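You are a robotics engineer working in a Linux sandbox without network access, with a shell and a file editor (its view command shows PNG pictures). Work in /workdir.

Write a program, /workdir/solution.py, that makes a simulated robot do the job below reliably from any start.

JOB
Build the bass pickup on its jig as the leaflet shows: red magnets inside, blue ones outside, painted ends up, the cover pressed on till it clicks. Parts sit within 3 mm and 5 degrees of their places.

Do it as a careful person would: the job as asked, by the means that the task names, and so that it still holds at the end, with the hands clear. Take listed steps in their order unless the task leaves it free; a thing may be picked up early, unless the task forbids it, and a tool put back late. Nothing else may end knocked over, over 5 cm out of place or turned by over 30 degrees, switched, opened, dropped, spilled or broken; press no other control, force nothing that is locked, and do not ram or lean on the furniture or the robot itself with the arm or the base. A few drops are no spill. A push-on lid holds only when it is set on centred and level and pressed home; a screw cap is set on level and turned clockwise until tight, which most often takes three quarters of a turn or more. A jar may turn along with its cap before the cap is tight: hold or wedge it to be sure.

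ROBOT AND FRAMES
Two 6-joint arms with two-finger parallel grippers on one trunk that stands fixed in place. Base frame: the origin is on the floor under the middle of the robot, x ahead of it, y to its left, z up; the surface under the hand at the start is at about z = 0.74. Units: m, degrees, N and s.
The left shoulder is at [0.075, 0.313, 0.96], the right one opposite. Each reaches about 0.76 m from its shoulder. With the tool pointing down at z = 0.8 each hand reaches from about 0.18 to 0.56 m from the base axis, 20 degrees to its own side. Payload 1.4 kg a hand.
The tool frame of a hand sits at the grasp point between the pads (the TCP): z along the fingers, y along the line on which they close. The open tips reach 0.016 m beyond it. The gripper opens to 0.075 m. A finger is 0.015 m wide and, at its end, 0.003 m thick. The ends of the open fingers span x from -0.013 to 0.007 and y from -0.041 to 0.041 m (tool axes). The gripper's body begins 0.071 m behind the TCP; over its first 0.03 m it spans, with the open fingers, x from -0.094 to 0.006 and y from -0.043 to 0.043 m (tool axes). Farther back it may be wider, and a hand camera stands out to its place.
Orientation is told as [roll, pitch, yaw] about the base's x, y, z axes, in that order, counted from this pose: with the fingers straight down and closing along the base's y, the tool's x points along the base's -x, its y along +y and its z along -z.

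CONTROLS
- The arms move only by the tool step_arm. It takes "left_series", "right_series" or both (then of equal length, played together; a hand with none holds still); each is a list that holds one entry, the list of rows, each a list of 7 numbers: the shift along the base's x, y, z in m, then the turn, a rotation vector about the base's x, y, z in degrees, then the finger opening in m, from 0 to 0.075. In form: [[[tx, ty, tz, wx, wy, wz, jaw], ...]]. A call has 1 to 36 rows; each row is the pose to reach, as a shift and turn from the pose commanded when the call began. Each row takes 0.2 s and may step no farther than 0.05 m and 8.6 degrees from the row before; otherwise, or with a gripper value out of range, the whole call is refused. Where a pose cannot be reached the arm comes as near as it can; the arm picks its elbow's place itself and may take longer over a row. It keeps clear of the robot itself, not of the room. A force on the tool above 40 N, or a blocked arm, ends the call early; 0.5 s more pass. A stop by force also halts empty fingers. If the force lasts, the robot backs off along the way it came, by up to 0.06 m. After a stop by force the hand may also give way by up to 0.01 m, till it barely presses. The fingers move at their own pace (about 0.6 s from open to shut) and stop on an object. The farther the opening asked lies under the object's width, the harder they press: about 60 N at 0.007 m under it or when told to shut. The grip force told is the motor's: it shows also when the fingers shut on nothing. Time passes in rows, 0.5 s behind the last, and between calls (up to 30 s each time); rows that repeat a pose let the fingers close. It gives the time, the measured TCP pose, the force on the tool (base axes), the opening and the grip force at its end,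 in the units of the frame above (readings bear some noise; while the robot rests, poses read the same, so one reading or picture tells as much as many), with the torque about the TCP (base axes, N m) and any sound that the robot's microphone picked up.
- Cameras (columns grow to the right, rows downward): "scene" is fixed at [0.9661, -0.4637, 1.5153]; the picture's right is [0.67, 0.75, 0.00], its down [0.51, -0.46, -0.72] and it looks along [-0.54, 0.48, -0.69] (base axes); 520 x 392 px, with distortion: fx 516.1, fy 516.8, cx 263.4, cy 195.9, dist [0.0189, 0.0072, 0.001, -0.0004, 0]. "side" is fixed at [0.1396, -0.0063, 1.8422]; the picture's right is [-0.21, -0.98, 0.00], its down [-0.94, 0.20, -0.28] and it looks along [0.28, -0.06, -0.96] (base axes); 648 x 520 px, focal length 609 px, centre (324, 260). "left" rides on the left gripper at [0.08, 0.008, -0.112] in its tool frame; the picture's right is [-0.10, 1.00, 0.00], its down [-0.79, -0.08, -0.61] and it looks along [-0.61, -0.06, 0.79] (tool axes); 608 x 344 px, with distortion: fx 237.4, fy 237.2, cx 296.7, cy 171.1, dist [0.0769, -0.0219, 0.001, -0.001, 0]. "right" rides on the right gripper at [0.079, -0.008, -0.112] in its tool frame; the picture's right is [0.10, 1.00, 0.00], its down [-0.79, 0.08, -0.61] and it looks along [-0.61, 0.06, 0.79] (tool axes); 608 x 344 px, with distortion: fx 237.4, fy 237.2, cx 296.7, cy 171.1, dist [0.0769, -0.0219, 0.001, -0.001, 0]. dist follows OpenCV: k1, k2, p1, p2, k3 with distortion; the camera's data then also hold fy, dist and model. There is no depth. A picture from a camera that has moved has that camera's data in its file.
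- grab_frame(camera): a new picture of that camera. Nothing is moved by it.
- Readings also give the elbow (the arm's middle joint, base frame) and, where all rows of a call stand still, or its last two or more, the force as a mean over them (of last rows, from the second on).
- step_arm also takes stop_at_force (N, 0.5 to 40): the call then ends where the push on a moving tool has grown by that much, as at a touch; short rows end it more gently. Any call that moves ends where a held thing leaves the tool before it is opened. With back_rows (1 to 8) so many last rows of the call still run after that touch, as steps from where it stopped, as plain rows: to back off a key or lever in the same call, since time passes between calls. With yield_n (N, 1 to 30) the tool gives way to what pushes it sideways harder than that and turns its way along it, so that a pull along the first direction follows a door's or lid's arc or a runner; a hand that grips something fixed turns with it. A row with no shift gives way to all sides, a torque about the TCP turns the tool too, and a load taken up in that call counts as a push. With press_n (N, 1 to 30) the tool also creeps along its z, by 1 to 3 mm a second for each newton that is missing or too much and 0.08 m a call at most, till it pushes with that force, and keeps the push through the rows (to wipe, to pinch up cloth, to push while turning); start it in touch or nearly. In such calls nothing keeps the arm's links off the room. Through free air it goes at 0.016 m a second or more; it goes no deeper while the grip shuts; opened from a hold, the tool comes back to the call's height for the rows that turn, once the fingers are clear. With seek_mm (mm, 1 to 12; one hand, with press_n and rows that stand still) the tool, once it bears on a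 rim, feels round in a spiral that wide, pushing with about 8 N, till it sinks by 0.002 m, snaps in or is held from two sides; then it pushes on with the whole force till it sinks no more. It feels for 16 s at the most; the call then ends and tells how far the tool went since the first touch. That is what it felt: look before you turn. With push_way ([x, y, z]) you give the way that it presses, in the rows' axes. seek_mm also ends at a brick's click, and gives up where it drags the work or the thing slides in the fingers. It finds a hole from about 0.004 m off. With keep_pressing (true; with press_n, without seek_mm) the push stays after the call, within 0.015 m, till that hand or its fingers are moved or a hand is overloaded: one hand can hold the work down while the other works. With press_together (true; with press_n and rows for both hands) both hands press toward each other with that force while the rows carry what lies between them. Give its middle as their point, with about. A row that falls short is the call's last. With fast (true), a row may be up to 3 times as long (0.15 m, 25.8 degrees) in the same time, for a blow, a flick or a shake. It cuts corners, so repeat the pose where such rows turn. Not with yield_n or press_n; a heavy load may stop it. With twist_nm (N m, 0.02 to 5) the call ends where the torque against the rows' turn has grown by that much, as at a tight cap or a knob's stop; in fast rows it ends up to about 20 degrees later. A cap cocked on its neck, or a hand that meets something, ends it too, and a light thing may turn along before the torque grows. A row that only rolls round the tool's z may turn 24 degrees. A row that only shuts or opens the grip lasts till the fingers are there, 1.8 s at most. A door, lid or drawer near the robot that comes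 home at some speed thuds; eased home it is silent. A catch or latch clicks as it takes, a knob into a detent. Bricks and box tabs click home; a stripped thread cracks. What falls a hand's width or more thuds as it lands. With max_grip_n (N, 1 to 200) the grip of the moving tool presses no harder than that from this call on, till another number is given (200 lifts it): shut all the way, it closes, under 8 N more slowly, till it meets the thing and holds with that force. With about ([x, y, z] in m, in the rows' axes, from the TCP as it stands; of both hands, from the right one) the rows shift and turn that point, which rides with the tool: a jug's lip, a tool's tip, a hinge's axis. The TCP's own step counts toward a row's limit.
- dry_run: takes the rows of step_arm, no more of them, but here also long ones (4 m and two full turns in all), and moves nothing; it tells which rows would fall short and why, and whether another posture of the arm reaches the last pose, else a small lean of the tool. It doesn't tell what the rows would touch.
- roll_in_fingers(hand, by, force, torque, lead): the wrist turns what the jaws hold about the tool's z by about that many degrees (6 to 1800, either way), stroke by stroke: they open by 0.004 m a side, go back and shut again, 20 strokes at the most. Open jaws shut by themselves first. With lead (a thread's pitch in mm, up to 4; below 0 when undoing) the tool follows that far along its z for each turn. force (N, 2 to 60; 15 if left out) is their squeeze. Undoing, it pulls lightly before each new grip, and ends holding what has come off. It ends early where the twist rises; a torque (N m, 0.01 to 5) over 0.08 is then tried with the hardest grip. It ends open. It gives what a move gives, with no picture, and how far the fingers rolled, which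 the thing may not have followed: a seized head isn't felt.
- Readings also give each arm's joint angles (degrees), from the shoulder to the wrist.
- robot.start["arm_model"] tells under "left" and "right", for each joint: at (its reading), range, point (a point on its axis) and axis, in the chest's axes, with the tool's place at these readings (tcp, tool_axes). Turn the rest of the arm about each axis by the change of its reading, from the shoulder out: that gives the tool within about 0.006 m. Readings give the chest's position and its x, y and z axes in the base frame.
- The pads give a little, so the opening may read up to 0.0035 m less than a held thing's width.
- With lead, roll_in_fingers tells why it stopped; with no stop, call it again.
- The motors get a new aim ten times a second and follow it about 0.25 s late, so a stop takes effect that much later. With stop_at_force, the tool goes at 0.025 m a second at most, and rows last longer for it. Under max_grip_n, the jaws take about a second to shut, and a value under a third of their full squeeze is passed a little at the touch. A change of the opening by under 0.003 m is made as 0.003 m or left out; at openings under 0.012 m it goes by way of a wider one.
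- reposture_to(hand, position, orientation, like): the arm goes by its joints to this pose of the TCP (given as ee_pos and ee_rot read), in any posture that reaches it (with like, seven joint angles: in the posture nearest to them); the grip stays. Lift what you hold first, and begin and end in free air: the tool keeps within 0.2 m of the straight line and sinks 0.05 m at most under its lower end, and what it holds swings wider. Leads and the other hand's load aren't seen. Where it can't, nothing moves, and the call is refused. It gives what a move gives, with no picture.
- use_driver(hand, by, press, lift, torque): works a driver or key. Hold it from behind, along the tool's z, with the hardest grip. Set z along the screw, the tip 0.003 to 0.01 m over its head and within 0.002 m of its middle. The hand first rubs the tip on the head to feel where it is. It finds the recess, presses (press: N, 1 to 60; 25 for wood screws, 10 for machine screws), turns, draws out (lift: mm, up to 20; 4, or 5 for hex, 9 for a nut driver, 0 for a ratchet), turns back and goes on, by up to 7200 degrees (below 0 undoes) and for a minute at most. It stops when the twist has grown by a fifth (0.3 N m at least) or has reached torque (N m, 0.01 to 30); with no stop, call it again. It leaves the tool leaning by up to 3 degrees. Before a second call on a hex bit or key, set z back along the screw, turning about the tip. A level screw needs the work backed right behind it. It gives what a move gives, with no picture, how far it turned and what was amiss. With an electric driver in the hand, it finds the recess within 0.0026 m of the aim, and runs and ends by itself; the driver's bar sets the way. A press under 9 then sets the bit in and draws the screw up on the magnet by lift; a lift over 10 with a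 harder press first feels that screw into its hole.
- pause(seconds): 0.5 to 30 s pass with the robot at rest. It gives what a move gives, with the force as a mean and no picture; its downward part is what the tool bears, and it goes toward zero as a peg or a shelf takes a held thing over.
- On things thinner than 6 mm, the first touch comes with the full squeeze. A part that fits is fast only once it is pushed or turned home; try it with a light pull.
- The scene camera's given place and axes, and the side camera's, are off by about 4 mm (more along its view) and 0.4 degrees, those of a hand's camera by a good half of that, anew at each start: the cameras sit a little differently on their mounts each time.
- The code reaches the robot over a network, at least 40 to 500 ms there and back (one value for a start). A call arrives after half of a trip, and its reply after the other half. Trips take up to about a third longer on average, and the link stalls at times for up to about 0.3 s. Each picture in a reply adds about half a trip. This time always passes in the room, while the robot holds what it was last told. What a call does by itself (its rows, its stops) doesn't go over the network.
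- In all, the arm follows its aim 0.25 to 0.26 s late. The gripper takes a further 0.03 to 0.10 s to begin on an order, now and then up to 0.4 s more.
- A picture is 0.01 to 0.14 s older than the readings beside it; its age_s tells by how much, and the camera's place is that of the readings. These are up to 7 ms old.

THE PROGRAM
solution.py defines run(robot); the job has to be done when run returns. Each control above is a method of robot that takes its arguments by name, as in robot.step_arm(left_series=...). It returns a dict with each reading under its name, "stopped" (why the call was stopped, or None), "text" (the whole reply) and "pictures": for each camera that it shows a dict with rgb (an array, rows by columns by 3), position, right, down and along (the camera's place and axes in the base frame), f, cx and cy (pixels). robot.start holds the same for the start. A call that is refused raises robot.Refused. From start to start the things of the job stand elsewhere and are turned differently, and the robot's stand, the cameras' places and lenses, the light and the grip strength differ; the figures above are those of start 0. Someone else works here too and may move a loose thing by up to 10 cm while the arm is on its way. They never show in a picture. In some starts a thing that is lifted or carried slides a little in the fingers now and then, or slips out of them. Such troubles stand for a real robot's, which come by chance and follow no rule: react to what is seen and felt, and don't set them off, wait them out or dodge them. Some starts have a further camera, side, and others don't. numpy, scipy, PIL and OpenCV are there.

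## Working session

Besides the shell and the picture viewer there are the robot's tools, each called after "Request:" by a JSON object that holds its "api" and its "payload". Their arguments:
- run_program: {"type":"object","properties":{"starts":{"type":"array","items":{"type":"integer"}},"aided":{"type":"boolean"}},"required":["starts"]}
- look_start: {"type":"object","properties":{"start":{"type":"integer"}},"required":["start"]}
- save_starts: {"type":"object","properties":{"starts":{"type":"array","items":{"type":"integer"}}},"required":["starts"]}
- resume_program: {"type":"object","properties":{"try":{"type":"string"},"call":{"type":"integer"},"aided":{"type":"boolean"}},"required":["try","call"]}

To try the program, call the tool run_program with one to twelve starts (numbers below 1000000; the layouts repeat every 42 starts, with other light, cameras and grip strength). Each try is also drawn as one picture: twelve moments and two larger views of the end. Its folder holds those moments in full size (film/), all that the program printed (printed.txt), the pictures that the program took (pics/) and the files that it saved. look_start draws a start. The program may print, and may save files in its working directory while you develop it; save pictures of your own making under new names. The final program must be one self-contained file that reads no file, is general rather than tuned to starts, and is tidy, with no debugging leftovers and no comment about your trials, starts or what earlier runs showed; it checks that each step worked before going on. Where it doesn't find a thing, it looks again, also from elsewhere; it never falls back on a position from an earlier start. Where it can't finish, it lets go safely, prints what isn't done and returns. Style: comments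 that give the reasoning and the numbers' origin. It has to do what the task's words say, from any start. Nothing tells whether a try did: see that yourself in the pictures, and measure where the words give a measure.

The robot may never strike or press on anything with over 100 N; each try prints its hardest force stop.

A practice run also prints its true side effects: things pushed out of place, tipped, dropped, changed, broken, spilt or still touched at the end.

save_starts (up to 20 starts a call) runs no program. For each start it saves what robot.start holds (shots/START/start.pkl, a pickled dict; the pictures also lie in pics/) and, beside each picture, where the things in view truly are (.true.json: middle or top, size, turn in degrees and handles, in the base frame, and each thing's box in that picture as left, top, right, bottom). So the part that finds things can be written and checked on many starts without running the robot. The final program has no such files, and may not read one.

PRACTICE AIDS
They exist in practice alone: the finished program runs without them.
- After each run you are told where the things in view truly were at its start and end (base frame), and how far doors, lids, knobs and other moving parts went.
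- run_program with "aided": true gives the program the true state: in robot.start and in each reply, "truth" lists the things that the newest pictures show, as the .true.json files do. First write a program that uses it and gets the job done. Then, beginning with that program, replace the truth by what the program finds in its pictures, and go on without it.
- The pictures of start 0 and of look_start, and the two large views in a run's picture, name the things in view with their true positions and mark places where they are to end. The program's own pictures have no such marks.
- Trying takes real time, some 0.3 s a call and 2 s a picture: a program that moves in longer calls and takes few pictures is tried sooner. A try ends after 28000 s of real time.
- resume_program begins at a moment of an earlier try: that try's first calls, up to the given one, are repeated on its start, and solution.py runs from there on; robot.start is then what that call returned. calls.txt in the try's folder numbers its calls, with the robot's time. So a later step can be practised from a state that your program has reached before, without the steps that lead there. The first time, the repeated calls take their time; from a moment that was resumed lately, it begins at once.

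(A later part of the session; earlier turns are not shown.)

```bash
cd /workdir && sed -n 1,420p solution.py
```

```text
"""Builds the bass pickup on its jig: baseplate, coil, magnets, top plate, cover.

The holes leave about 0.3 mm of play and their lead-ins catch about 1 mm, while the arms'
readings are off by degrees and their joints stick and slip. So every part is measured by its
edges in a hand camera, and a held part is steered onto its seat as both are seen in one picture.

Lengths are in mm and angles in radians; they are converted only where the robot is called.
Poses are 4x4 matrices. A "twist" is a small move (shift, turn) in the moved thing's own axes.
"""
import re
from contextlib import suppress
from itertools import product

import cv2
import numpy as np
from scipy.linalg import block_diag
from scipy.ndimage import gaussian_filter1d
from scipy.spatial.transform import Rotation

DEG = np.pi / 180
TABLE = 740.0                       # height of the table top, from the task
UP = np.array([0.0, 0.0, 1.0])
inv = np.linalg.inv
norm = np.linalg.norm


class Trouble(Exception):
    """A step did not work out; the message says what was noticed."""


# ---------------------------------------------------------------- geometry

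def rigid(shift=(0, 0, 0), turn=(0, 0, 0)):
    """Pose(s) from shift(s) and rotation vector(s)."""
    shift, turn = np.broadcast_arrays(np.asarray(shift, float), np.asarray(turn, float))
    poses = np.tile(np.eye(4), shift.shape[:-1] + (1, 1))
    poses[..., :3, :3] = Rotation.from_rotvec(turn.reshape(-1, 3).copy()).as_matrix().reshape(shift.shape + (3,))
    poses[..., :3, 3] = shift
    return poses


def from_twist(twist):
    return rigid(twist[..., :3], twist[..., 3:])


def turn_of(pose):
    matrix = pose[..., :3, :3]
    return Rotation.from_matrix(matrix.reshape(-1, 3, 3).copy()).as_rotvec().reshape(matrix.shape[:-1])


def to_twist(pose):
    return np.concatenate([pose[..., :3, 3], turn_of(pose)], -1)


def apply(pose, points):
    """The points (n x 3) moved by one pose or by each of many."""
    return np.asarray(points, float) @ np.swapaxes(pose[..., :3, :3], -1, -2) + pose[..., None, :3, 3]


def point(pose, local):
    return pose[..., :3, :3] @ np.asarray(local, float) + pose[..., :3, 3]


def flat(x, y, z, yaw=0.0):
    return rigid((x, y, z), (0, 0, yaw))


def yaw_of(pose):
    return np.arctan2(pose[1, 0], pose[0, 0])


def tilt_of(pose):
    return np.arccos(np.clip(pose[..., 2, 2], -1, 1))


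def lifted(pose, height):
    return rigid((0, 0, height)) @ pose


def drawn_back(tool, distance):
    """The tool's pose(s) as nearly straight up as goes without moving along the closing line."""
    up = UP - tool[..., :3, 1] * tool[..., 2:3, 1]
    return rigid(distance * up / norm(up, axis=-1, keepdims=True)) @ tool


def carried(source, target):
    """The matrix that turns a twist of the source pose into that of a target fixed to it."""
    relative = inv(target) @ source
    turn = relative[:3, :3]
    return np.block([[turn, np.cross(relative[:3, 3], turn.T).T], [np.zeros((3, 3)), turn]])


def spread(*sigmas):
    """Covariance of a twist from three deviations in mm and three in degrees."""
    return np.diag(np.square(np.array(sigmas) * [1, 1, 1, DEG, DEG, DEG]))


FINGERS_DOWN = np.diag([-1.0, 1.0, -1.0, 1.0])      # the tool's axes at zero roll, pitch and yaw


def tool_pose(position, yaw=0.0, lean=0.0):
    """Fingers down, then leant about their closing line (above 0 the camera rises)."""
    return rigid(position, (0, 0, yaw)) @ rigid(turn=(0, lean, 0)) @ FINGERS_DOWN


# ---------------------------------------------------------------- what things look like

class Shape:
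    """A rigid thing as points on its edges. The origin is the middle of its underside, x runs
    along it and z is up. Each point has the edge's direction and the normals of the two faces
    that meet there, which tell from where the edge is seen. skin: points, with normals, that
    show its tint; halo: points just outside its outline, which should not."""

    def __init__(self, size, colour, corner=0.0, kind="plate"):
        self.size, self.colour, self.corner = np.array(size, float), colour, corner
        self.kind = kind            # "plate", or for a magnet "upright" or "lying"
        self.holes, self.posts, self.in_air, self.tint = [], [], self, colour
        self.tipping = None         # if it lies the wrong way up: a pose from which it falls over rightly
        self.swell = 0.15           # pixels by which blur may move the whole outline in or out
        self.edges, self.skin, self.halo = np.zeros((0, 17)), np.zeros((0, 6)), np.zeros((0, 6))

    def add_edge(self, points, along, face_a, face_b, crease=True, depth=0.0):
        """crease: shows also where both faces are in sight. depth: height of the wall under
        (or, below 0, over) the edge, whose other rim blurs into it when seen from above."""
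        columns = [np.broadcast_to(c, points.shape) for c in (points, along, face_a, face_b, -depth * UP)]
        extra = np.tile([float(crease), float(depth < 0)], (len(points), 1))
        self.edges = np.vstack([self.edges, np.hstack(columns + [extra])])

    def add_rim(self, points, normals, height, depth, crease, foot_shows):
        along = np.cross(UP, normals)
        self.add_edge(points + height * UP, along, UP, normals, crease, depth)
        if foot_shows:
            self.add_edge(points, along, -UP, normals, False, -depth)

    def fallen(self, tint, tipping):
        """Makes this the shape of a fallen part, which is righted by a turn about x or y (degrees)."""
        pose = rigid(turn=np.array(tipping + (0,)) * DEG)
        self.tint, self.tipping = tint, lifted(pose, -apply(pose, self.corners())[:, 2].min())
        return self

    def width_in(self, grasp):
        """Its size along the line on which the fingers close, with the tool at that pose in its axes."""
        return self.size[np.abs(grasp[..., :3, 1]).argmax(-1)]

    def corners(self, margin=0.0):
        half = self.size[:2] / 2 + margin
        return np.array([(a * half[0], b * half[1], z) for a in (-1, 1) for b in (-1, 1) for z in (0, self.size[2])])


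def ring(count):
    angles = (np.arange(count) + 0.5) * 2 * np.pi / count
    return np.c_[np.cos(angles), np.sin(angles), np.zeros(count)]


def rectangle(length, width, corner, pitch):
    """Points round a rectangle with round corners, and the outward normal at each."""
    inner = np.array([length / 2 - corner, width / 2 - corner, 0])
    normals = [ring(12)] if corner else []
    points = [np.sign(n) * inner + n * corner for n in normals]
    for axis in (0, 1):
        count = max(int(2 * inner[1 - axis] / pitch), min(7, int(inner[1 - axis])))
        run = np.outer((np.arange(count) + 0.5) / count * 2 - 1, np.eye(3)[1 - axis] * inner[1 - axis])
        for outward in (np.eye(3)[axis], -np.eye(3)[axis]):
            points.append(run + outward * (inner[axis] + corner))
            normals.append(np.tile(outward, (count, 1)))
    return np.vstack(points), np.vstack(normals)


def slab(size, corner, colour, holes=(), posts=(), shaded=True):
    """A plate with round corners, holes (x, y, radius) and posts on its top (x, y, length,
    width, height). shaded: its walls look unlike its top."""
    shape = Shape(size, colour, corner)
    shape.holes, shape.posts = holes, posts
    length, width, height = size
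    points, normals = rectangle(length, width, corner, length / 36)
    shape.halo = np.vstack([np.c_[points + margin * normals + z * UP, way * normals][start::4]
                            for margin, start in ((3, 0), (9, 2)) for z, way in ((0, 1), (height, -1))])
    shape.add_rim(points, normals, height, shaded * height, shaded, True)
    for x, y, radius in holes:
        outward = ring(14 if radius > 4 else 6)
        shape.add_rim(outward * radius + (x, y, 0), -outward, height, 0, shaded, not shaded)
    for x, y, long, wide, high in posts:
        if wide > 5:                # a pin is too thin for its two sides to be told apart
            points, normals = rectangle(long, wide, 0, 8)
            shape.add_rim(points + (x, y, 0), normals, height + high, 0, True, False)
    shape.skin = np.array([(x, y, height, *UP) for x in np.linspace(3 - length / 2, length / 2 - 3, 12)
                           for y in np.linspace(3 - width / 2, width / 2 - 3, 4)
                           if all(np.hypot(x - a, y - b) > radius + 1.5 for a, b, radius in holes)])
    return shape


def rod(length, colour, foot_shows=False, side_points=0):
    """A magnet: 12 mm thick, its painted end 4.6 mm long with a 1.2 mm chamfer."""
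    shape = Shape((12, 12, length), colour, 6, "upright")
    shape.swell, out = 0.5, ring(24)
    along, slope = np.cross(UP, out), (out + UP) / np.sqrt(2)
    shape.add_edge(out * 4.8 + length * UP, along, UP, slope, False)
    aslant = out - 0.45 * UP        # only from such a slant does the end's shade change at this ring
    shape.add_edge(out * 4.2 + length * UP, along, aslant, aslant)
    shape.add_edge(out * 6 + (length - 1.2) * UP, along, slope, out, False)
    shape.add_edge(out * 6 + (length - 4.6) * UP, along, out, out)
    for radius, height in [(6, length - 2.9)] + [(5.6, height) for height in np.linspace(1.5, length - 6, side_points)]:
        shape.add_edge(out * radius + height * UP, UP, out + 0.13 * along, out - 0.13 * along, False)
    if foot_shows:
        shape.add_edge(out * 5.5, along, -UP, out, False)
    shape.skin = np.vstack([np.c_[out * 3 + length * UP, out * 0 + UP], np.c_[out * 6 + (length - 2.5) * UP, out]])
    shape.halo = np.vstack([np.c_[out * 8 + (length - 7) * UP, out], np.c_[out * 8 + length * UP, -out]])
    return shape


def upright_rod(length, colour):
    """Upright, the bare steel mirrors the table and gives no edges to trust. In the air its
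    foot stands out from what is behind it."""
    shape = rod(length, colour)
    shape.in_air = rod(length, colour, foot_shows=True)
    return shape


def lying_rod(length, colour):
    """On its side, with the painted end toward -x, its steel mirrors the ceiling. That shows which
    way it points, and tells it from other things of its paint's colour.
    The hand can lean by under 40 degrees either way at the table, so it is let go 14 degrees
    short of upright, on its foot's rim. It would topple from 23 degrees on; from 14 it rights itself."""
    shape, pose = rod(length, colour, foot_shows=True, side_points=16), rigid((length / 2, 0, 6), (0, -np.pi / 2, 0))
    shape.size, shape.corner, shape.kind = shape.size[::-1], 0.0, "lying"
    shape.edges[:, :15] = (shape.edges[:, :15].reshape(-1, 3) @ pose[:3, :3].T).reshape(-1, 15)
    shape.edges[:, :3] += pose[:3, 3]
    bare = np.linspace(7 - length / 2, length / 2 - 2, 6)
    shape.skin = np.array([(x, y, 11.6, *UP) for x in bare for y in (-1.5, 0, 1.5)])
    shape.halo = np.array([(x, y, 8, *UP) for x in bare for y in (-10, 10)]
                          + [(x, y, 11.6, *UP) for x in (2 - length / 2, length / 2 + 4) for y in (-2, 0, 2)])
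    return shape.fallen("steel", (0, 76))


def postures(plate, under, hollow=False):
    """How a thick plate may lie after a fall: upright, upside down or on its side. It topples on
    from 102 degrees end over end and from 38 degrees sideways, so it is turned some 10 more."""
    length, width, height = plate.size
    over = slab(plate.size, plate.corner, plate.colour, [] if hollow else plate.holes)
    if hollow:
        points, normals = rectangle(length - 5.4, width - 5.4, plate.corner - 2.7, length / 36)
        over.add_rim(points, -normals, height, 0, True, False)
    on_side = slab((length, height, width), 0, plate.colour)
    return [plate, over.fallen(under, (0, 112)), on_side.fallen(plate.colour, (50, 0))]


# Sizes are as measured on the parts; the leaflet gives the order and the colours.
BORES = (-29.25, -9.75, 9.75, 29.25)
MAGNET_ROW = ("blue", "red", "red", "blue")
JIG = slab((159.3, 88.6, 15), 0, "grey", posts=[(x, 0, 4, 4, 12) for x in (-58, 58)])
BASEPLATE = slab((130.2, 42.2, 5), 5.4, "brass", [(x, 0, 2.25) for x in (-58, 58)],
                 posts=[(x, 0, 3.5, 3.5, 10) for x in (-42, 42)])
COIL = slab((94.6, 29.25, 14), 7.6, "copper", [(x, 0, 6.15) for x in BORES] + [(x, 0, 1.95) for x in (-42, 42)])
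TOP_PLATE = slab((96, 30, 4), 6.35, "black", [(x, 0, 6.5) for x in BORES], shaded=False)
COVER = slab((103, 37.1, 21), 5.3, "cream", [(x, 0, 6.75) for x in BORES])
POSTURES = {"copper": postures(COIL, "black"), "cream": postures(COVER, "shaded cream", hollow=True)}
UPRIGHT_MAGNET = {"blue": upright_rod(23, "blue"), "red": upright_rod(26, "red")}
LYING_MAGNET = {"blue": lying_rod(23, "blue"), "red": lying_rod(26, "red")}
PLATE_BOARD = slab((200, 149.5, 10), 6.3, "slate", posts=[(-33, y, 121.6, 7.7, 7) for y in (-19.5, 31.4)])
MAGNET_BOARD = slab((170, 135, 12), 6.7, "slate", [(x, -30, 6.6) for x in (-66, -22, 22, 66)])
MAGNET_HOLE_DEPTH = 7.0
WEIGHT = {"brass": 2.3, "copper": 1.4, "black": 0.15, "cream": 0.25, "red": 0.2, "blue": 0.2}     # N

# Colours as logarithms relative to the table's wood, which takes out each camera's cast and gain.
# The ranges are those measured on the parts, glare included. "Pink" is red + 0.65 blue: the
# wood's grain leaves it unchanged, so it tells pale brass and copper from the table.
COLOURS = {     # red/green, blue/green, pink, green
    "wood": ((-0.08, 0.13), (-0.16, 0.13), (-0.045, 0.06), (-0.8, 0.25)),
    "grey": ((-0.26, -0.08), (0.2, 0.46), (-0.02, 0.12), (-0.9, 0.6)),
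    "paper": ((-0.26, -0.08), (0.16, 0.46), (-0.06, 0.12), (-0.6, 0.8)),
    "slate": ((-0.5, -0.24), (0.3, 0.6), (-0.15, 0.03), (-1.0, 0.2)),
    "brass": ((-0.17, 0.3), (-0.85, 0.19), (-0.5, -0.045), (-1.0, 0.7)),
    "copper": ((-0.1, 0.7), (-0.45, 0.3), (0.07, 0.5), (-1.5, 0.6)),
    "cream": ((-0.24, -0.09), (0.13, 0.33), (-0.06, 0.06), (0.06, 0.8)),
    "shaded cream": ((-0.24, -0.07), (-0.06, 0.33), (-0.1, 0.05), (-0.7, 0.8)),
    "steel": ((-0.24, -0.09), (0.2, 0.44), (0.01, 0.1), (-2.0, 0.6)),
    "black": ((-0.33, 0.0), (0.1, 0.55), (-0.1, 0.2), (-2.5, -0.6)),
    "red": ((0.2, 3.0), (0.05, 0.8), (0.42, 4.0), (-3.3, 0.2)),
    "blue": ((-2.0, -0.2), (0.62, 2.0), (-0.5, 0.5), (-2.5, 0.2)),
}
COLOUR_SOFTNESS = np.float32([0.03, 0.04, 0.02, 0.1])

# One finger in the tool's axes, measured from pictures of it, as cross-sections from the tip
# back: z, x of its back edge, x of its front (camera) edge, thickness.
FINGER = np.array([(16, -9, 6, 2.9), (5, -14, 6, 4.9), (-11.3, -26, 6, 7.85), (-23, -39, 6, 12.7),
                   (-38, -60, 6, 19), (-50, -95, 7, 23.5), (-66, -95, 7, 25)], float)
TIP_CORNERS = np.array([(6.0, 0, 16), (-9, 0, 16)])     # the line on which the fingers end
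FINGERTIP = TIP_CORNERS.mean(0)


def lower_corner(lean):
    return TIP_CORNERS[1 * (lean > 0)]


def finger_section(z, gap, side):
    """The corners of a finger's cross-section: inner back, inner front, outer front, outer back."""
    back, front, thick = (np.interp(-z, -FINGER[:, 0], column) for column in FINGER.T[1:])
    inner, outer = side * gap / 2, side * (gap / 2 + thick)
    return np.array([(back, inner, z), (front, inner, z), (front, outer, z), (back, outer, z)])


def finger_shape(gap):
    """The outline of the open fingers' ends as their own camera sees it. The inner line is that
    of a rounded edge, so it has its own measured points."""
    shape = Shape((0, 0, 0), None)
    facing = np.array([1.0, 0, 0])
    for side in (-1, 1):
        inner = [(np.interp(z, (-18, 0, 3, 12), (-28.7, -17.3, -14.9, -6.7)), side * gap / 2, z)
                 for z in range(10, -13, -2)]
        outer = [finger_section(z, gap, side)[2] for z in range(13, -30, -3)]
        end = [(5.9, side * (gap / 2 + y), 16) for y in np.linspace(1.2, 2, 5)]
        for line in map(np.array, (inner, outer, end)):
            shape.add_edge(line, np.gradient(line, axis=0), facing, -facing)
    return shape


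def hand_spheres(*gaps):
    """Spheres (middle, radius) that fill the hand, in the tool's axes, with the fingers at each of
    the gaps. Body and camera are larger than measured by a few mm, to keep that far off."""
    spheres = [(x, y, -82, 22) for x in (-77, -45, -12) for y in (-37, 0, 37)]
    spheres += [(45, 0, -110, 22), (97, 8, -113, 28), (97, -8, -113, 28), (-44, 0, -130, 40)]
    for gap, z in product(gaps, (14.5, 10, 5, -1, -8, -17, -28, -40, -52)):
        (back, inner, _), _, (front, outer, _), _ = finger_section(z, gap, 1)
        radius = (outer - inner) / 2
        spheres += [(x, side * (inner + radius), z, radius)
                    for x in np.linspace(back + radius, front - radius, 4) for side in (-1, 1)]
    return np.array(spheres)


# ---------------------------------------------------------------- pictures

PLAN_STEP = 2.0                     # mm per cell in top views of the table
PLAN_X = np.arange(220.0, 800.0, PLAN_STEP)
PLAN_Y = np.arange(-640.0, 640.0, PLAN_STEP)
PLAN = np.stack(np.meshgrid(PLAN_X, PLAN_Y, indexing="ij"), -1)


def sample(image, pixels, smooth=cv2.INTER_LINEAR, border=cv2.BORDER_CONSTANT):
    """The image's values at pixels (... x n x 2)."""
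    if pixels.size == 0:
        return np.zeros(pixels.shape[:-1] + image.shape[2:])
    grid = np.clip(pixels, -99, 9999).astype(np.float32).reshape(-1, pixels.shape[-2], 2)
    return cv2.remap(image, grid, None, smooth, borderMode=border).reshape(pixels.shape[:-1] + image.shape[2:])


class Fit:
    """Where a shape lies in a camera: pose, what the edges tell of its twist (an inverse
    covariance), the share of its edges and of its colour that were found, and the share in sight."""

    def __init__(self, pose, information=np.zeros((6, 6)), edges=0.0, colour=0.0, seen=0.0):
        self.pose, self.information = pose, information
        self.edges, self.colour, self.seen = edges, colour, seen
        self.surprise = 0.0         # squared deviations from the expected pose, if there is one

    @property
    def good(self):
        return self.edges > 0.55 and self.colour > 0.25 and self.seen > 0.2 and self.surprise < 50

    @property
    def merit(self):
        return (self.edges + 0.3 * self.colour) * min(self.seen + 0.5, 1)


class Placed:
    """Something that has a pose in the room."""
    pose = None

    def nudge(self, twist):
        self.pose = self.pose @ from_twist(twist)


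class View(Placed):
    """One picture of a hand camera. pose is the camera's best known place in the room. With
    gripper (the camera's pose on the tool, the opening) the hand's own parts are left out."""

    def __init__(self, picture, gripper=None, wood=None):
        self.image = np.asarray(picture["rgb"], np.float32)
        self.focal = np.array([picture["f"], picture.get("fy", picture["f"])])
        self.centre = np.array([picture["cx"], picture["cy"]])
        self.distortion = np.array(picture.get("dist", np.zeros(5)), float)
        self.clear = self._not_gripper(*gripper) if gripper else np.ones(self.image.shape[:2], np.float32)
        self.tones, self.wood = self._tones(wood)
        self.held, self._likeness = [], {}      # held: the shape and pose of a part in the hand
        blurred = cv2.GaussianBlur(self.image, (0, 0), 1.3)
        across, down = (cv2.Sobel(blurred, -1, a, 1 - a) / 8 for a in (1, 0))
        self.slopes = np.dstack([term.sum(2) * self.clear for term in (across * across, across * down, down * down)])

    def project(self, points):
        """Pixels of points given in the camera's axes."""
        depth = np.maximum(points[..., 2], 1.0)
        x, y = points[..., 0] / depth, points[..., 1] / depth
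        square = np.minimum(x * x + y * y, 3.0)         # the lens model folds back outside the picture
        k1, k2, p1, p2, k3 = self.distortion
        radial = 1 + square * (k1 + square * (k2 + square * k3))
        return np.stack([x * radial + 2 * p1 * x * y + p2 * (square + 2 * x * x),
                         y * radial + 2 * p2 * x * y + p1 * (square + 2 * y * y)], -1) * self.focal + self.centre

    def pixels(self, points):
        """Pixels of points given in the room."""
        return self.project((np.asarray(points) - self.pose[:3, 3]) @ self.pose[:3, :3])

    def ground(self, pixel, height):
        """The point in the room at that height which the pixel shows."""
        ray = np.array([0.0, 0.0, 100.0])
        for _ in range(12):
            ray[:2] += 0.85 * ray[2] * (pixel - self.project(ray)) / self.focal
        ray = self.pose[:3, :3] @ ray
        return self.pose[:3, 3] + ray * (height - self.pose[2, 3]) / min(ray[2], -1e-3)

    def _not_gripper(self, mount, gap):
        solids = [np.array([(x, y, z) for x in (-95, 9) for y in (-57, 57) for z in (-61, -75)])]
        for side in (-1, 1):
            sections = [finger_section(z, gap, side) for z in FINGER[:, 0]]
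            solids += [np.vstack(pair) for pair in zip(sections, sections[1:])]
        mask = np.ones(self.image.shape[:2], np.uint8)
        for solid in solids:
            outline = self.project(apply(inv(mount), solid)).round().astype(np.int32)
            cv2.fillConvexPoly(mask, cv2.convexHull(outline), 0)
        return cv2.erode(mask, np.ones((5, 5)), borderValue=0).astype(np.float32)
```

Request:
{"api": "run_program", "payload": {"starts": [236,237,238,239,240,241,242,243,244,245,246,247]}}

```text
start 236: the program ran to its end; ended at 562 s after 275 calls; force stops 0; side effects: none; picture: runs/044_start236/film.png
truly, at the start (base frame, m): brass baseplate middle [0.477, 0.284, 0.764], turned 0.0 degrees; copper coil middle [0.464, -0.201, 0.759], turned -15.0 degrees; short magnet middle [0.376, -0.236, 0.752], turned 0.0 degrees; tall magnet middle [0.467, -0.117, 0.753], turned -119.0 degrees; tall magnet middle [0.382, -0.205, 0.753], turned 75.0 degrees; short magnet middle [0.407, -0.119, 0.752], turned -108.0 degrees; top plate middle [0.477, 0.212, 0.759], turned 0.0 degrees; pickup cover middle [0.387, 0.143, 0.759], turned -179.0 degrees; pickup jig middle [0.47, 0.0, 0.753], turned -90.0 degrees; plate board middle [0.47, 0.215, 0.748], turned -90.0 degrees; yellow patch plug middle [0.46, -0.386, 0.747], turned 2.0 degrees; yellow patch lead middle [0.48, -0.509, 0.743]; yellow patch plug middle [0.5, -0.386, 0.747], turned 2.0 degrees; pickup leaflet middle [0.634, 0.0, 0.883], turned -90.0 degrees; blue patch plug middle [0.54, -0.386, 0.747], turned 2.0 degrees; blue patch lead middle [0.56, -0.509, 0.743]
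truly, at the end (base frame, m): brass baseplate middle [0.47, 0.0, 0.763], turned -90.0 degrees; copper coil middle [0.469, 0.0, 0.768], turned 90.0 degrees; short magnet middle [0.47, 0.029, 0.773], turned -75.0 degrees; tall magnet middle [0.47, -0.01, 0.774], turned 105.0 degrees; tall magnet middle [0.469, 0.01, 0.774], turned 0.0 degrees; short magnet middle [0.469, -0.029, 0.773], turned 174.0 degrees; top plate middle [0.469, 0.001, 0.777], turned -90.0 degrees; pickup cover middle [0.47, 0.0, 0.771], turned 90.0 degrees; red patch plug middle [0.46, 0.385, 0.747], turned -178.0 degrees; yellow patch plug middle [0.46, -0.386, 0.747], turned 2.0 degrees; red patch plug middle [0.5, 0.385, 0.747], turned -178.0 degrees; yellow patch plug middle [0.5, -0.386, 0.747], turned 2.0 degrees; red patch lead middle [0.481, 0.509, 0.743]; yellow patch lead middle [0.48, -0.509, 0.743]; plate board middle [0.47, 0.215, 0.748], turned -90.0 degrees; green patch plug middle [0.54, 0.385, 0.747], turned -178.0 degrees
truly, parts that move: middle fret slides from 0 (shut) to 2 (open) mm: 0 at the start, 0 to 0 on the way, 0 at the end
The pickup is built and its cover has clicked.

start 237: the program ran to its end; ended at 605 s after 285 calls; force stops 0; side effects: none; picture: runs/044_start237/film.png
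truly, at the start (base frame, m): brass baseplate middle [0.463, 0.402, 0.76], turned -142.0 degrees; copper coil middle [0.583, -0.186, 0.759], turned -107.0 degrees; short magnet middle [0.532, -0.016, 0.752], turned 168.0 degrees; tall magnet middle [0.428, -0.011, 0.753], turned 20.0 degrees; tall magnet middle [0.435, -0.204, 0.753], turned -50.0 degrees; short magnet middle [0.432, -0.133, 0.752], turned 153.0 degrees; top plate middle [0.527, 0.312, 0.759], turned 0.0 degrees; pickup cover middle [0.527, 0.242, 0.76], turned 0.0 degrees; plate board middle [0.52, 0.315, 0.748], turned -90.0 degrees; yellow patch lead middle [0.53, -0.409, 0.743]; yellow patch plug middle [0.51, -0.286, 0.747], turned 2.0 degrees; pickup jig middle [0.52, 0.1, 0.753], turned -90.0 degrees; yellow patch plug middle [0.55, -0.286, 0.747], turned 2.0 degrees; blue patch plug middle [0.59, -0.286, 0.747], turned 2.0 degrees; blue patch lead middle [0.61, -0.409, 0.743]; red patch plug middle [0.51, 0.485, 0.747], turned -178.0 degrees
truly, at the end (base frame, m): brass baseplate middle [0.52, 0.1, 0.763], turned 90.0 degrees; copper coil middle [0.52, 0.101, 0.768], turned -90.0 degrees; short magnet middle [0.519, 0.072, 0.773], turned 34.0 degrees; tall magnet middle [0.52, 0.111, 0.774], turned 66.0 degrees; tall magnet middle [0.519, 0.091, 0.774], turned 27.0 degrees; short magnet middle [0.52, 0.13, 0.773], turned 34.0 degrees; top plate middle [0.519, 0.101, 0.777], turned -90.0 degrees; pickup cover middle [0.52, 0.1, 0.771], turned -90.0 degrees; red patch plug middle [0.51, 0.485, 0.747], turned -178.0 degrees; yellow patch plug middle [0.51, -0.286, 0.747], turned 2.0 degrees; plate board middle [0.522, 0.312, 0.748], turned -90.0 degrees; yellow patch lead middle [0.53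, -0.409, 0.743]; red patch plug middle [0.55, 0.485, 0.747], turned -178.0 degrees; yellow patch plug middle [0.55, -0.286, 0.747], turned 2.0 degrees; green patch plug middle [0.59, 0.485, 0.747], turned -178.0 degrees; red patch lead middle [0.531, 0.609, 0.743]
truly, parts that move: middle fret slides from 0 (shut) to 2 (open) mm: 0 at the start, 0 to 0 on the way, 0 at the end
The pickup is built and its cover has clicked.

start 238: the program ran to its end; ended at 696 s after 312 calls; force stops 0; side effects: none; picture: runs/044_start238/film.png
truly, at the start (base frame, m): brass baseplate middle [0.491, 0.39, 0.764], turned -8.0 degrees; copper coil middle [0.553, -0.06, 0.759], turned -64.0 degrees; short magnet middle [0.443, -0.052, 0.752], turned -16.0 degrees; tall magnet middle [0.431, -0.206, 0.753], turned 4.0 degrees; tall magnet middle [0.467, -0.018, 0.753], turned 19.0 degrees; short magnet middle [0.435, -0.111, 0.752], turned 67.0 degrees; top plate middle [0.523, 0.303, 0.759], turned -1.0 degrees; pickup cover middle [0.522, 0.233, 0.76], turned -1.0 degrees; yellow patch plug middle [0.51, -0.286, 0.747], turned 2.0 degrees; yellow patch lead middle [0.53, -0.409, 0.743]; yellow patch plug middle [0.55, -0.286, 0.747], turned 2.0 degrees; blue patch plug middle [0.59, -0.286, 0.747], turned 2.0 degrees; blue patch lead middle [0.61, -0.409, 0.743]; blue patch plug middle [0.63, -0.286, 0.747], turned 2.0 degrees; red patch plug middle [0.51, 0.485, 0.747], turned -178.0 degrees; magnet board middle [0.52, -0.115, 0.746], turned -90.0 degrees
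truly, at the end (base frame, m): brass baseplate middle [0.52, 0.099, 0.763], turned -90.0 degrees; copper coil middle [0.52, 0.099, 0.768], turned -90.0 degrees; short magnet middle [0.52, 0.128, 0.773], turned -165.0 degrees; tall magnet middle [0.52, 0.089, 0.774], turned 81.0 degrees; tall magnet middle [0.52, 0.109, 0.774], turned -114.0 degrees; short magnet middle [0.52, 0.069, 0.773], turned -54.0 degrees; top plate middle [0.52, 0.099, 0.777], turned -90.0 degrees; pickup cover middle [0.52, 0.099, 0.771], turned -90.0 degrees; red patch plug middle [0.51, 0.485, 0.747], turned -178.0 degrees; yellow patch plug middle [0.51, -0.286, 0.747], turned 2.0 degrees; yellow patch lead middle [0.53, -0.409, 0.743]; plate board middle [0.516, 0.306, 0.748], turned -91.0 degrees; yellow patch plug middle [0.55, -0.286, 0.747], turned 2.0 degrees; red patch plug middle [0.55, 0.485, 0.747], turned -178.0 degrees; blue patch plug middle [0.59, -0.286, 0.747], turned 2.0 degrees; green patch plug middle [0.59, 0.485, 0.747], turned -178.0 degrees
truly, parts that move: middle fret slides from 0 (shut) to 2 (open) mm: 0 at the start, 0 to 0 on the way, 0 at the end
The pickup is built and its cover has clicked.

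start 239: the program ran to its end; ended at 1048 s after 431 calls; force stops 0; side effects: none; picture: runs/044_start239/film.png
truly, at the start (base frame, m): brass baseplate middle [0.403, 0.32, 0.76], turned 158.0 degrees; copper coil middle [0.47, -0.209, 0.759], turned -65.0 degrees; short magnet middle [0.417, -0.056, 0.746], turned -179.0 degrees; tall magnet middle [0.462, -0.066, 0.753], turned 179.0 degrees; tall magnet middle [0.377, -0.238, 0.753], turned 139.0 degrees; short magnet middle [0.39, -0.175, 0.752], turned -172.0 degrees; top plate middle [0.47, 0.259, 0.759], turned 3.0 degrees; pickup cover middle [0.474, 0.189, 0.76], turned 3.0 degrees; plate board middle [0.464, 0.261, 0.748], turned -87.0 degrees; pickup jig middle [0.47, 0.05, 0.753], turned -90.0 degrees; magnet board middle [0.47, -0.165, 0.746], turned -90.0 degrees; red patch plug middle [0.46, 0.435, 0.747], turned -178.0 degrees; pickup leaflet middle [0.634, 0.05, 0.883], turned -90.0 degrees; red patch plug middle [0.5, 0.435, 0.747], turned -178.0 degrees; yellow patch plug middle [0.46, -0.336, 0.747], turned 2.0 degrees; green patch plug middle [0.54, 0.435, 0.747], turned -178.0 degrees
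truly, at the end (base frame, m): brass baseplate middle [0.47, 0.049, 0.763], turned 90.0 degrees; copper coil middle [0.469, 0.049, 0.768], turned 90.0 degrees; short magnet middle [0.469, 0.079, 0.773], turned 165.0 degrees; tall magnet middle [0.469, 0.04, 0.774], turned 1.0 degrees; tall magnet middle [0.469, 0.059, 0.774], turned 61.0 degrees; short magnet middle [0.469, 0.02, 0.773], turned -17.0 degrees; top plate middle [0.469, 0.049, 0.777], turned -90.0 degrees; pickup cover middle [0.47, 0.049, 0.771], turned -90.0 degrees; red patch plug middle [0.46, 0.435, 0.747], turned -178.0 degrees; yellow patch plug middle [0.46, -0.336, 0.747], turned 2.0 degrees; yellow patch lead middle [0.48, -0.459, 0.743]; red patch plug middle [0.5, 0.435, 0.747], turned -178.0 degrees; yellow patch plug middle [0.5, -0.336, 0.747], turned 2.0 degrees; plate board middle [0.464, 0.261, 0.748], turned -87.0 degrees; red patch lead middle [0.481, 0.559, 0.743]; green patch plug middle [0.54, 0.435, 0.747], turned -178.0 degrees
truly, parts that move: middle fret slides from 0 (shut) to 2 (open) mm: 0 at the start, 0 to 0 on the way, 0 at the end
Setback: the blue magnet is not where it was
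The pickup is built and its cover has clicked.

start 240: the program ran to its end; ended at 643 s after 319 calls; force stops 0; side effects: none; picture: runs/044_start240/film.png
truly, at the start (base frame, m): brass baseplate middle [0.41, 0.207, 0.761], turned 43.0 degrees; copper coil middle [0.385, -0.22, 0.754], turned -74.0 degrees; short magnet middle [0.44, -0.243, 0.756], turned -90.0 degrees; tall magnet middle [0.44, -0.199, 0.758], turned -90.0 degrees; tall magnet middle [0.383, -0.354, 0.753], turned -45.0 degrees; short magnet middle [0.471, -0.169, 0.752], turned 15.0 degrees; top plate middle [0.464, 0.162, 0.759], turned -3.0 degrees; pickup cover middle [0.403, 0.09, 0.76], turned -37.0 degrees; magnet board middle [0.47, -0.265, 0.746], turned -90.0 degrees; pickup jig middle [0.47, -0.05, 0.753], turned -90.0 degrees; plate board middle [0.458, 0.165, 0.748], turned -93.0 degrees; yellow patch plug middle [0.46, -0.436, 0.747], turned 2.0 degrees; yellow patch plug middle [0.5, -0.436, 0.747], turned 2.0 degrees; blue patch plug middle [0.54, -0.436, 0.747], turned 2.0 degrees; pickup leaflet middle [0.635, -0.022, 0.883], turned -91.0 degrees; blue patch plug middle [0.58, -0.436, 0.747], turned 2.0 degrees
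truly, at the end (base frame, m): brass baseplate middle [0.469, -0.05, 0.763], turned -90.0 degrees; copper coil middle [0.469, -0.05, 0.768], turned 90.0 degrees; short magnet middle [0.469, -0.079, 0.773], turned -165.0 degrees; tall magnet middle [0.469, -0.04, 0.774], turned -165.0 degrees; tall magnet middle [0.469, -0.059, 0.774], turned -117.0 degrees; short magnet middle [0.469, -0.02, 0.773], turned -59.0 degrees; top plate middle [0.469, -0.05, 0.777], turned -90.0 degrees; pickup cover middle [0.469, -0.05, 0.771], turned -90.0 degrees; yellow patch plug middle [0.46, -0.436, 0.747], turned 2.0 degrees; red patch plug middle [0.46, 0.335, 0.747], turned -178.0 degrees; red patch lead middle [0.481, 0.459, 0.743]; yellow patch plug middle [0.5, -0.436, 0.747], turned 2.0 degrees; red patch plug middle [0.5, 0.335, 0.747], turned -178.0 degrees; magnet board middle [0.47, -0.265, 0.746], turned -90.0 degrees; yellow patch lead middle [0.48, -0.559, 0.743]; blue patch plug middle [0.54, -0.436, 0.747], turned 2.0 degrees
Setback: the coil is not where it was
The pickup is built and its cover has clicked.

start 241: the program ran to its end; ended at 903 s after 393 calls; force stops 0; side effects: none; picture: runs/044_start241/film.png
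truly, at the start (base frame, m): brass baseplate middle [0.479, 0.318, 0.756], turned -4.0 degrees; copper coil middle [0.592, -0.108, 0.759], turned -70.0 degrees; short magnet middle [0.483, -0.253, 0.752], turned -175.0 degrees; tall magnet middle [0.482, -0.218, 0.753], turned -31.0 degrees; tall magnet middle [0.479, -0.148, 0.753], turned 96.0 degrees; short magnet middle [0.54, -0.1, 0.756], turned -47.0 degrees; top plate middle [0.577, 0.262, 0.759], turned 0.0 degrees; pickup cover middle [0.577, 0.192, 0.76], turned 0.0 degrees; yellow patch plug middle [0.56, -0.336, 0.747], turned 2.0 degrees; yellow patch lead middle [0.58, -0.459, 0.743]; plate board middle [0.57, 0.265, 0.748], turned -90.0 degrees; yellow patch plug middle [0.6, -0.336, 0.747], turned 2.0 degrees; pickup jig middle [0.57, 0.05, 0.753], turned -90.0 degrees; blue patch plug middle [0.64, -0.336, 0.747], turned 2.0 degrees; blue patch lead middle [0.66, -0.459, 0.743]
truly, at the end (base frame, m): brass baseplate middle [0.57, 0.05, 0.763], turned 90.0 degrees; copper coil middle [0.57, 0.05, 0.768], turned -90.0 degrees; short magnet middle [0.569, 0.021, 0.773], turned -133.0 degrees; tall magnet middle [0.57, 0.06, 0.774], turned 28.0 degrees; tall magnet middle [0.57, 0.041, 0.774], turned 135.0 degrees; short magnet middle [0.57, 0.08, 0.773], turned -120.0 degrees; top plate middle [0.57, 0.051, 0.777], turned -90.0 degrees; pickup cover middle [0.57, 0.05, 0.771], turned -90.0 degrees; yellow patch plug middle [0.56, -0.336, 0.747], turned 2.0 degrees; red patch plug middle [0.56, 0.435, 0.747], turned -178.0 degrees; yellow patch lead middle [0.58, -0.459, 0.743]; plate board middle [0.57, 0.265, 0.748], turned -90.0 degrees; yellow patch plug middle [0.6, -0.336, 0.747],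 turned 2.0 degrees; red patch plug middle [0.6, 0.435, 0.747], turned -178.0 degrees; red patch lead middle [0.581, 0.559, 0.743]; blue patch plug middle [0.64, -0.336, 0.747], turned 2.0 degrees
truly, parts that move: middle fret slides from 0 (shut) to 2 (open) mm: 0 at the start, 0 to 0 on the way, 0 at the end
The pickup is built and its cover has clicked.

start 242: the program ran to its end; ended at 721 s after 331 calls; force stops 0; side effects: none; picture: runs/044_start242/film.png
truly, at the start (base frame, m): brass baseplate middle [0.384, 0.207, 0.756], turned -174.0 degrees; copper coil middle [0.455, -0.223, 0.759], turned -134.0 degrees; short magnet middle [0.388, -0.275, 0.752], turned 92.0 degrees; tall magnet middle [0.383, -0.354, 0.753], turned 177.0 degrees; tall magnet middle [0.386, -0.175, 0.753], turned 125.0 degrees; short magnet middle [0.44, -0.331, 0.756], turned -90.0 degrees; top plate middle [0.477, 0.162, 0.759], turned 0.0 degrees; pickup cover middle [0.47, 0.101, 0.76], turned -6.0 degrees; magnet board middle [0.47, -0.265, 0.746], turned -90.0 degrees; plate board middle [0.47, 0.165, 0.748], turned -90.0 degrees; pickup jig middle [0.47, -0.05, 0.753], turned -90.0 degrees; yellow patch plug middle [0.46, -0.436, 0.747], turned 2.0 degrees; yellow patch plug middle [0.5, -0.436, 0.747], turned 2.0 degrees; pickup leaflet middle [0.634, -0.05, 0.883], turned -90.0 degrees; red patch plug middle [0.46, 0.335, 0.747], turned -178.0 degrees; blue patch plug middle [0.54, -0.436, 0.747], turned 2.0 degrees
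truly, at the end (base frame, m): brass baseplate middle [0.469, -0.05, 0.763], turned 90.0 degrees; copper coil middle [0.469, -0.049, 0.768], turned -90.0 degrees; short magnet middle [0.469, -0.079, 0.773], turned 17.0 degrees; tall magnet middle [0.47, -0.059, 0.774], turned 104.0 degrees; tall magnet middle [0.469, -0.04, 0.774], turned 48.0 degrees; short magnet middle [0.469, -0.02, 0.773], turned -149.0 degrees; top plate middle [0.469, -0.049, 0.777], turned -88.0 degrees; pickup cover middle [0.469, -0.05, 0.771], turned -89.0 degrees; yellow patch plug middle [0.46, -0.436, 0.747], turned 2.0 degrees; red patch plug middle [0.46, 0.335, 0.747], turned -178.0 degrees; yellow patch plug middle [0.5, -0.436, 0.747], turned 2.0 degrees; magnet board middle [0.471, -0.264, 0.746], turned -90.0 degrees; red patch lead middle [0.481, 0.459, 0.743]; red patch plug middle [0.5, 0.335, 0.747], turned -178.0 degrees; blue patch plug middle [0.54, -0.436, 0.747], turned 2.0 degrees; yellow patch lead middle [0.48, -0.559, 0.743]
truly, parts that move: middle fret slides from 0 (shut) to 2 (open) mm: 0 at the start, 0 to 0 on the way, 0 at the end
Setback: the baseplate is not where it was
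Setback: the baseplate is not where it was
Setback: the baseplate is not where it was
The pickup is built and its cover has clicked.

start 243: the program ran to its end; ended at 626 s after 317 calls; force stops 0; side effects: none; picture: runs/044_start243/film.png
truly, at the start (base frame, m): brass baseplate middle [0.41, 0.306, 0.76], turned 28.0 degrees; copper coil middle [0.482, -0.304, 0.759], turned -85.0 degrees; short magnet middle [0.392, -0.214, 0.752], turned 38.0 degrees; tall magnet middle [0.389, -0.112, 0.753], turned -68.0 degrees; tall magnet middle [0.539, -0.1, 0.753], turned -95.0 degrees; short magnet middle [0.396, -0.307, 0.752], turned -174.0 degrees; top plate middle [0.477, 0.212, 0.759], turned 0.0 degrees; pickup cover middle [0.379, 0.132, 0.758], turned 25.0 degrees; magnet board middle [0.47, -0.215, 0.746], turned -90.0 degrees; pickup jig middle [0.47, 0.0, 0.753], turned -90.0 degrees; plate board middle [0.47, 0.215, 0.748], turned -90.0 degrees; pickup leaflet middle [0.634, 0.0, 0.883], turned -90.0 degrees; red patch plug middle [0.46, 0.385, 0.747], turned -178.0 degrees; yellow patch plug middle [0.46, -0.386, 0.747], turned 2.0 degrees; red patch plug middle [0.5, 0.385, 0.747], turned -178.0 degrees; yellow patch plug middle [0.5, -0.386, 0.747], turned -52.0 degrees
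truly, at the end (base frame, m): brass baseplate middle [0.47, 0.0, 0.763], turned -90.0 degrees; copper coil middle [0.471, 0.0, 0.768], turned 90.0 degrees; short magnet middle [0.471, 0.029, 0.773], turned -165.0 degrees; tall magnet middle [0.471, 0.009, 0.774], turned -132.0 degrees; tall magnet middle [0.471, -0.01, 0.774], turned 72.0 degrees; short magnet middle [0.47, -0.03, 0.773], turned 106.0 degrees; top plate middle [0.471, -0.001, 0.777], turned -90.0 degrees; pickup cover middle [0.47, 0.0, 0.771], turned -90.0 degrees; yellow patch plug middle [0.46, -0.386, 0.747], turned 2.0 degrees; red patch plug middle [0.46, 0.385, 0.747], turned -178.0 degrees; yellow patch plug middle [0.5, -0.386, 0.747], turned -3.0 degrees; yellow patch lead middle [0.48, -0.509, 0.743]; red patch plug middle [0.5, 0.385, 0.747], turned -178.0 degrees; red patch lead middle [0.481, 0.509, 0.743]; blue patch plug middle [0.54, -0.386, 0.747], turned 2.0 degrees; magnet board middle [0.47, -0.215, 0.746], turned -90.0 degrees
truly, parts that move: middle fret slides from 0 (shut) to 2 (open) mm: 0 at the start, 0 to 0 on the way, 0 at the end
The pickup is built and its cover has clicked.

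start 244: the program ran to its end; ended at 732 s after 323 calls; force stops 0; side effects: none; picture: runs/044_start244/film.png
truly, at the start (base frame, m): brass baseplate middle [0.431, 0.21, 0.754], turned -106.0 degrees; copper coil middle [0.57, -0.299, 0.759], turned -72.0 degrees; short magnet middle [0.432, -0.291, 0.752], turned -105.0 degrees; tall magnet middle [0.522, -0.216, 0.753], turned 25.0 degrees; tall magnet middle [0.431, -0.388, 0.753], turned 29.0 degrees; short magnet middle [0.429, -0.257, 0.752], turned -146.0 degrees; top plate middle [0.527, 0.112, 0.759], turned 0.0 degrees; pickup cover middle [0.527, 0.042, 0.76], turned 0.0 degrees; plate board middle [0.52, 0.115, 0.748], turned -90.0 degrees; pickup jig middle [0.52, -0.1, 0.753], turned -90.0 degrees; yellow patch plug middle [0.51, -0.486, 0.747], turned 2.0 degrees; red patch plug middle [0.51, 0.285, 0.747], turned -178.0 degrees; yellow patch plug middle [0.55, -0.486, 0.747], turned 2.0 degrees; yellow patch lead middle [0.53, -0.609, 0.743]; red patch plug middle [0.55, 0.285, 0.747], turned -178.0 degrees; magnet board middle [0.52, -0.315, 0.746], turned -90.0 degrees
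truly, at the end (base frame, m): brass baseplate middle [0.519, -0.1, 0.763], turned -90.0 degrees; copper coil middle [0.519, -0.101, 0.768], turned 90.0 degrees; short magnet middle [0.519, -0.072, 0.773], turned 29.0 degrees; tall magnet middle [0.52, -0.11, 0.774], turned -125.0 degrees; tall magnet middle [0.519, -0.091, 0.774], turned -46.0 degrees; short magnet middle [0.52, -0.13, 0.773], turned 125.0 degrees; top plate middle [0.52, -0.101, 0.777], turned -90.0 degrees; pickup cover middle [0.519, -0.1, 0.771], turned 89.0 degrees; yellow patch plug middle [0.51, -0.486, 0.747], turned 2.0 degrees; magnet board middle [0.52, -0.315, 0.746], turned -90.0 degrees; red patch plug middle [0.51, 0.285, 0.747], turned -178.0 degrees; red patch lead middle [0.531, 0.409, 0.743]; yellow patch plug middle [0.55, -0.486, 0.747], turned 2.0 degrees; red patch plug middle [0.55, 0.285, 0.747], turned -178.0 degrees; blue patch plug middle [0.59, -0.486, 0.747], turned 2.0 degrees; yellow patch lead middle [0.53, -0.609, 0.743]
truly, parts that move: middle fret slides from 0 (shut) to 2 (open) mm: 0 at the start, 0 to 0 on the way, 0 at the end
The pickup is built and its cover has clicked.

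start 245: the program ran to its end; ended at 828 s after 385 calls; force stops 0; side effects: none; picture: runs/044_start245/film.png
truly, at the start (base frame, m): brass baseplate middle [0.547, 0.166, 0.764], turned -164.0 degrees; copper coil middle [0.553, -0.368, 0.759], turned 152.0 degrees; short magnet middle [0.446, -0.317, 0.752], turned -44.0 degrees; tall magnet middle [0.477, -0.217, 0.753], turned 144.0 degrees; tall magnet middle [0.546, -0.216, 0.753], turned -76.0 degrees; short magnet middle [0.427, -0.396, 0.752], turned -155.0 degrees; top plate middle [0.527, 0.112, 0.759], turned 0.0 degrees; pickup cover middle [0.425, 0.184, 0.756], turned -82.0 degrees; magnet board middle [0.52, -0.315, 0.746], turned -90.0 degrees; pickup jig middle [0.52, -0.1, 0.753], turned -90.0 degrees; red patch lead middle [0.531, 0.409, 0.743]; yellow patch plug middle [0.51, -0.486, 0.747], turned 2.0 degrees; red patch plug middle [0.51, 0.285, 0.747], turned -178.0 degrees; pickup leaflet middle [0.684, -0.1, 0.883], turned -90.0 degrees; yellow patch plug middle [0.55, -0.486, 0.747], turned 2.0 degrees; red patch plug middle [0.55, 0.285, 0.747], turned -178.0 degrees
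truly, at the end (base frame, m): brass baseplate middle [0.519, -0.101, 0.763], turned -90.0 degrees; copper coil middle [0.519, -0.101, 0.768], turned -90.0 degrees; short magnet middle [0.519, -0.072, 0.773], turned 91.0 degrees; tall magnet middle [0.519, -0.091, 0.774], turned 70.0 degrees; tall magnet middle [0.519, -0.111, 0.774], turned 105.0 degrees; short magnet middle [0.519, -0.131, 0.773], turned 31.0 degrees; top plate middle [0.519, -0.101, 0.777], turned 90.0 degrees; pickup cover middle [0.519, -0.101, 0.771], turned -90.0 degrees; red patch plug middle [0.51, 0.285, 0.747], turned -178.0 degrees; yellow patch plug middle [0.51, -0.486, 0.747], turned 2.0 degrees; red patch lead middle [0.531, 0.409, 0.743]; magnet board middle [0.52, -0.315, 0.746], turned -90.0 degrees; red patch plug middle [0.55, 0.285, 0.747], turned -178.0 degrees; yellow patch plug middle [0.55, -0.486, 0.747], turned 2.0 degrees; green patch plug middle [0.59, 0.285, 0.747], turned -178.0 degrees; blue patch plug middle [0.59, -0.486, 0.747], turned 2.0 degrees
truly, parts that move: middle fret slides from 0 (shut) to 2 (open) mm: 0 at the start, 0 to 0 on the way, 0 at the end
Setback: the blue magnet is not where it was
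The pickup is built and its cover has clicked.

start 246: the program ran to its end; ended at 646 s after 312 calls; force stops 0; side effects: none; picture: runs/044_start246/film.png
truly, at the start (base frame, m): brass baseplate middle [0.586, 0.291, 0.759], turned 114.0 degrees; copper coil middle [0.454, -0.309, 0.754], turned 172.0 degrees; short magnet middle [0.438, -0.16, 0.752], turned -65.0 degrees; tall magnet middle [0.445, -0.193, 0.753], turned 52.0 degrees; tall magnet middle [0.439, -0.111, 0.753], turned 162.0 degrees; short magnet middle [0.426, -0.248, 0.752], turned 31.0 degrees; top plate middle [0.527, 0.212, 0.759], turned 0.0 degrees; pickup cover middle [0.441, 0.306, 0.758], turned -81.0 degrees; yellow patch plug middle [0.51, -0.386, 0.747], turned 2.0 degrees; yellow patch lead middle [0.53, -0.509, 0.743]; red patch plug middle [0.51, 0.385, 0.747], turned -178.0 degrees; yellow patch plug middle [0.55, -0.386, 0.747], turned 2.0 degrees; red patch lead middle [0.531, 0.509, 0.743]; red patch plug middle [0.55, 0.385, 0.747], turned -178.0 degrees; blue patch plug middle [0.59, -0.386, 0.747], turned 2.0 degrees; magnet board middle [0.52, -0.215, 0.746], turned -90.0 degrees
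truly, at the end (base frame, m): brass baseplate middle [0.52, 0.0, 0.763], turned 90.0 degrees; copper coil middle [0.52, 0.0, 0.768], turned -90.0 degrees; short magnet middle [0.52, -0.029, 0.773], turned -136.0 degrees; tall magnet middle [0.52, 0.01, 0.774], turned 164.0 degrees; tall magnet middle [0.519, -0.009, 0.774], turned 16.0 degrees; short magnet middle [0.52, 0.03, 0.773], turned 104.0 degrees; top plate middle [0.52, 0.0, 0.777], turned -90.0 degrees; pickup cover middle [0.52, 0.0, 0.771], turned -89.0 degrees; red patch plug middle [0.51, 0.385, 0.747], turned -178.0 degrees; yellow patch plug middle [0.51, -0.386, 0.747], turned 2.0 degrees; red patch plug middle [0.55, 0.385, 0.747], turned -178.0 degrees; red patch lead middle [0.531, 0.509, 0.743]; yellow patch plug middle [0.55, -0.386, 0.747], turned 2.0 degrees; yellow patch lead middle [0.53, -0.509, 0.743]; plate board middle [0.52, 0.215, 0.748], turned -90.0 degrees; green patch plug middle [0.591, 0.386, 0.747], turned -177.0 degrees
truly, parts that move: middle fret slides from 0 (shut) to 2 (open) mm: 0 at the start, 0 to 0 on the way, 0 at the end
The pickup is built and its cover has clicked.

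start 247: the program ran to its end; ended at 695 s after 310 calls; force stops 0; side effects: none; picture: runs/044_start247/film.png
truly, at the start (base frame, m): brass baseplate middle [0.566, 0.251, 0.757], turned -88.0 degrees; copper coil middle [0.583, -0.335, 0.759], turned 92.0 degrees; short magnet middle [0.443, -0.212, 0.752], turned 103.0 degrees; tall magnet middle [0.434, -0.348, 0.753], turned -30.0 degrees; tall magnet middle [0.49, -0.287, 0.758], turned -90.0 degrees; short magnet middle [0.517, -0.161, 0.752], turned 75.0 degrees; top plate middle [0.514, 0.165, 0.759], turned 1.0 degrees; pickup cover middle [0.515, 0.095, 0.76], turned 1.0 degrees; red patch plug middle [0.51, 0.335, 0.747], turned -178.0 degrees; red patch lead middle [0.531, 0.459, 0.743]; pickup jig middle [0.52, -0.05, 0.753], turned -90.0 degrees; magnet board middle [0.52, -0.265, 0.746], turned -90.0 degrees; red patch plug middle [0.55, 0.335, 0.747], turned -178.0 degrees; green patch plug middle [0.59, 0.335, 0.747], turned -178.0 degrees; green patch lead middle [0.61, 0.459, 0.743]; plate board middle [0.507, 0.167, 0.748], turned -89.0 degrees
truly, at the end (base frame, m): brass baseplate middle [0.52, -0.05, 0.763], turned -90.0 degrees; copper coil middle [0.52, -0.049, 0.768], turned -90.0 degrees; short magnet middle [0.521, -0.02, 0.773], turned -35.0 degrees; tall magnet middle [0.52, -0.059, 0.774], turned 106.0 degrees; tall magnet middle [0.52, -0.04, 0.774], turned 135.0 degrees; short magnet middle [0.52, -0.079, 0.773], turned 120.0 degrees; top plate middle [0.52, -0.049, 0.777], turned -90.0 degrees; pickup cover middle [0.52, -0.05, 0.771], turned -89.0 degrees; red patch plug middle [0.51, 0.335, 0.747], turned -178.0 degrees; yellow patch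 plug middle [0.51, -0.436, 0.747], turned 2.0 degrees; red patch lead middle [0.531, 0.459, 0.743]; red patch plug middle [0.55, 0.335, 0.747], turned -178.0 degrees; yellow patch plug middle [0.55, -0.436, 0.747], turned 2.0 degrees; magnet board middle [0.52, -0.265, 0.746], turned -90.0 degrees; yellow patch lead middle [0.53, -0.559, 0.743]; green patch plug middle [0.59, 0.335, 0.747], turned -178.0 degrees
truly, parts that move: middle fret slides from 0 (shut) to 2 (open) mm: 0 at the start, 0 to 0 on the way, 0 at the end
The pickup is built and its cover has clicked.
```

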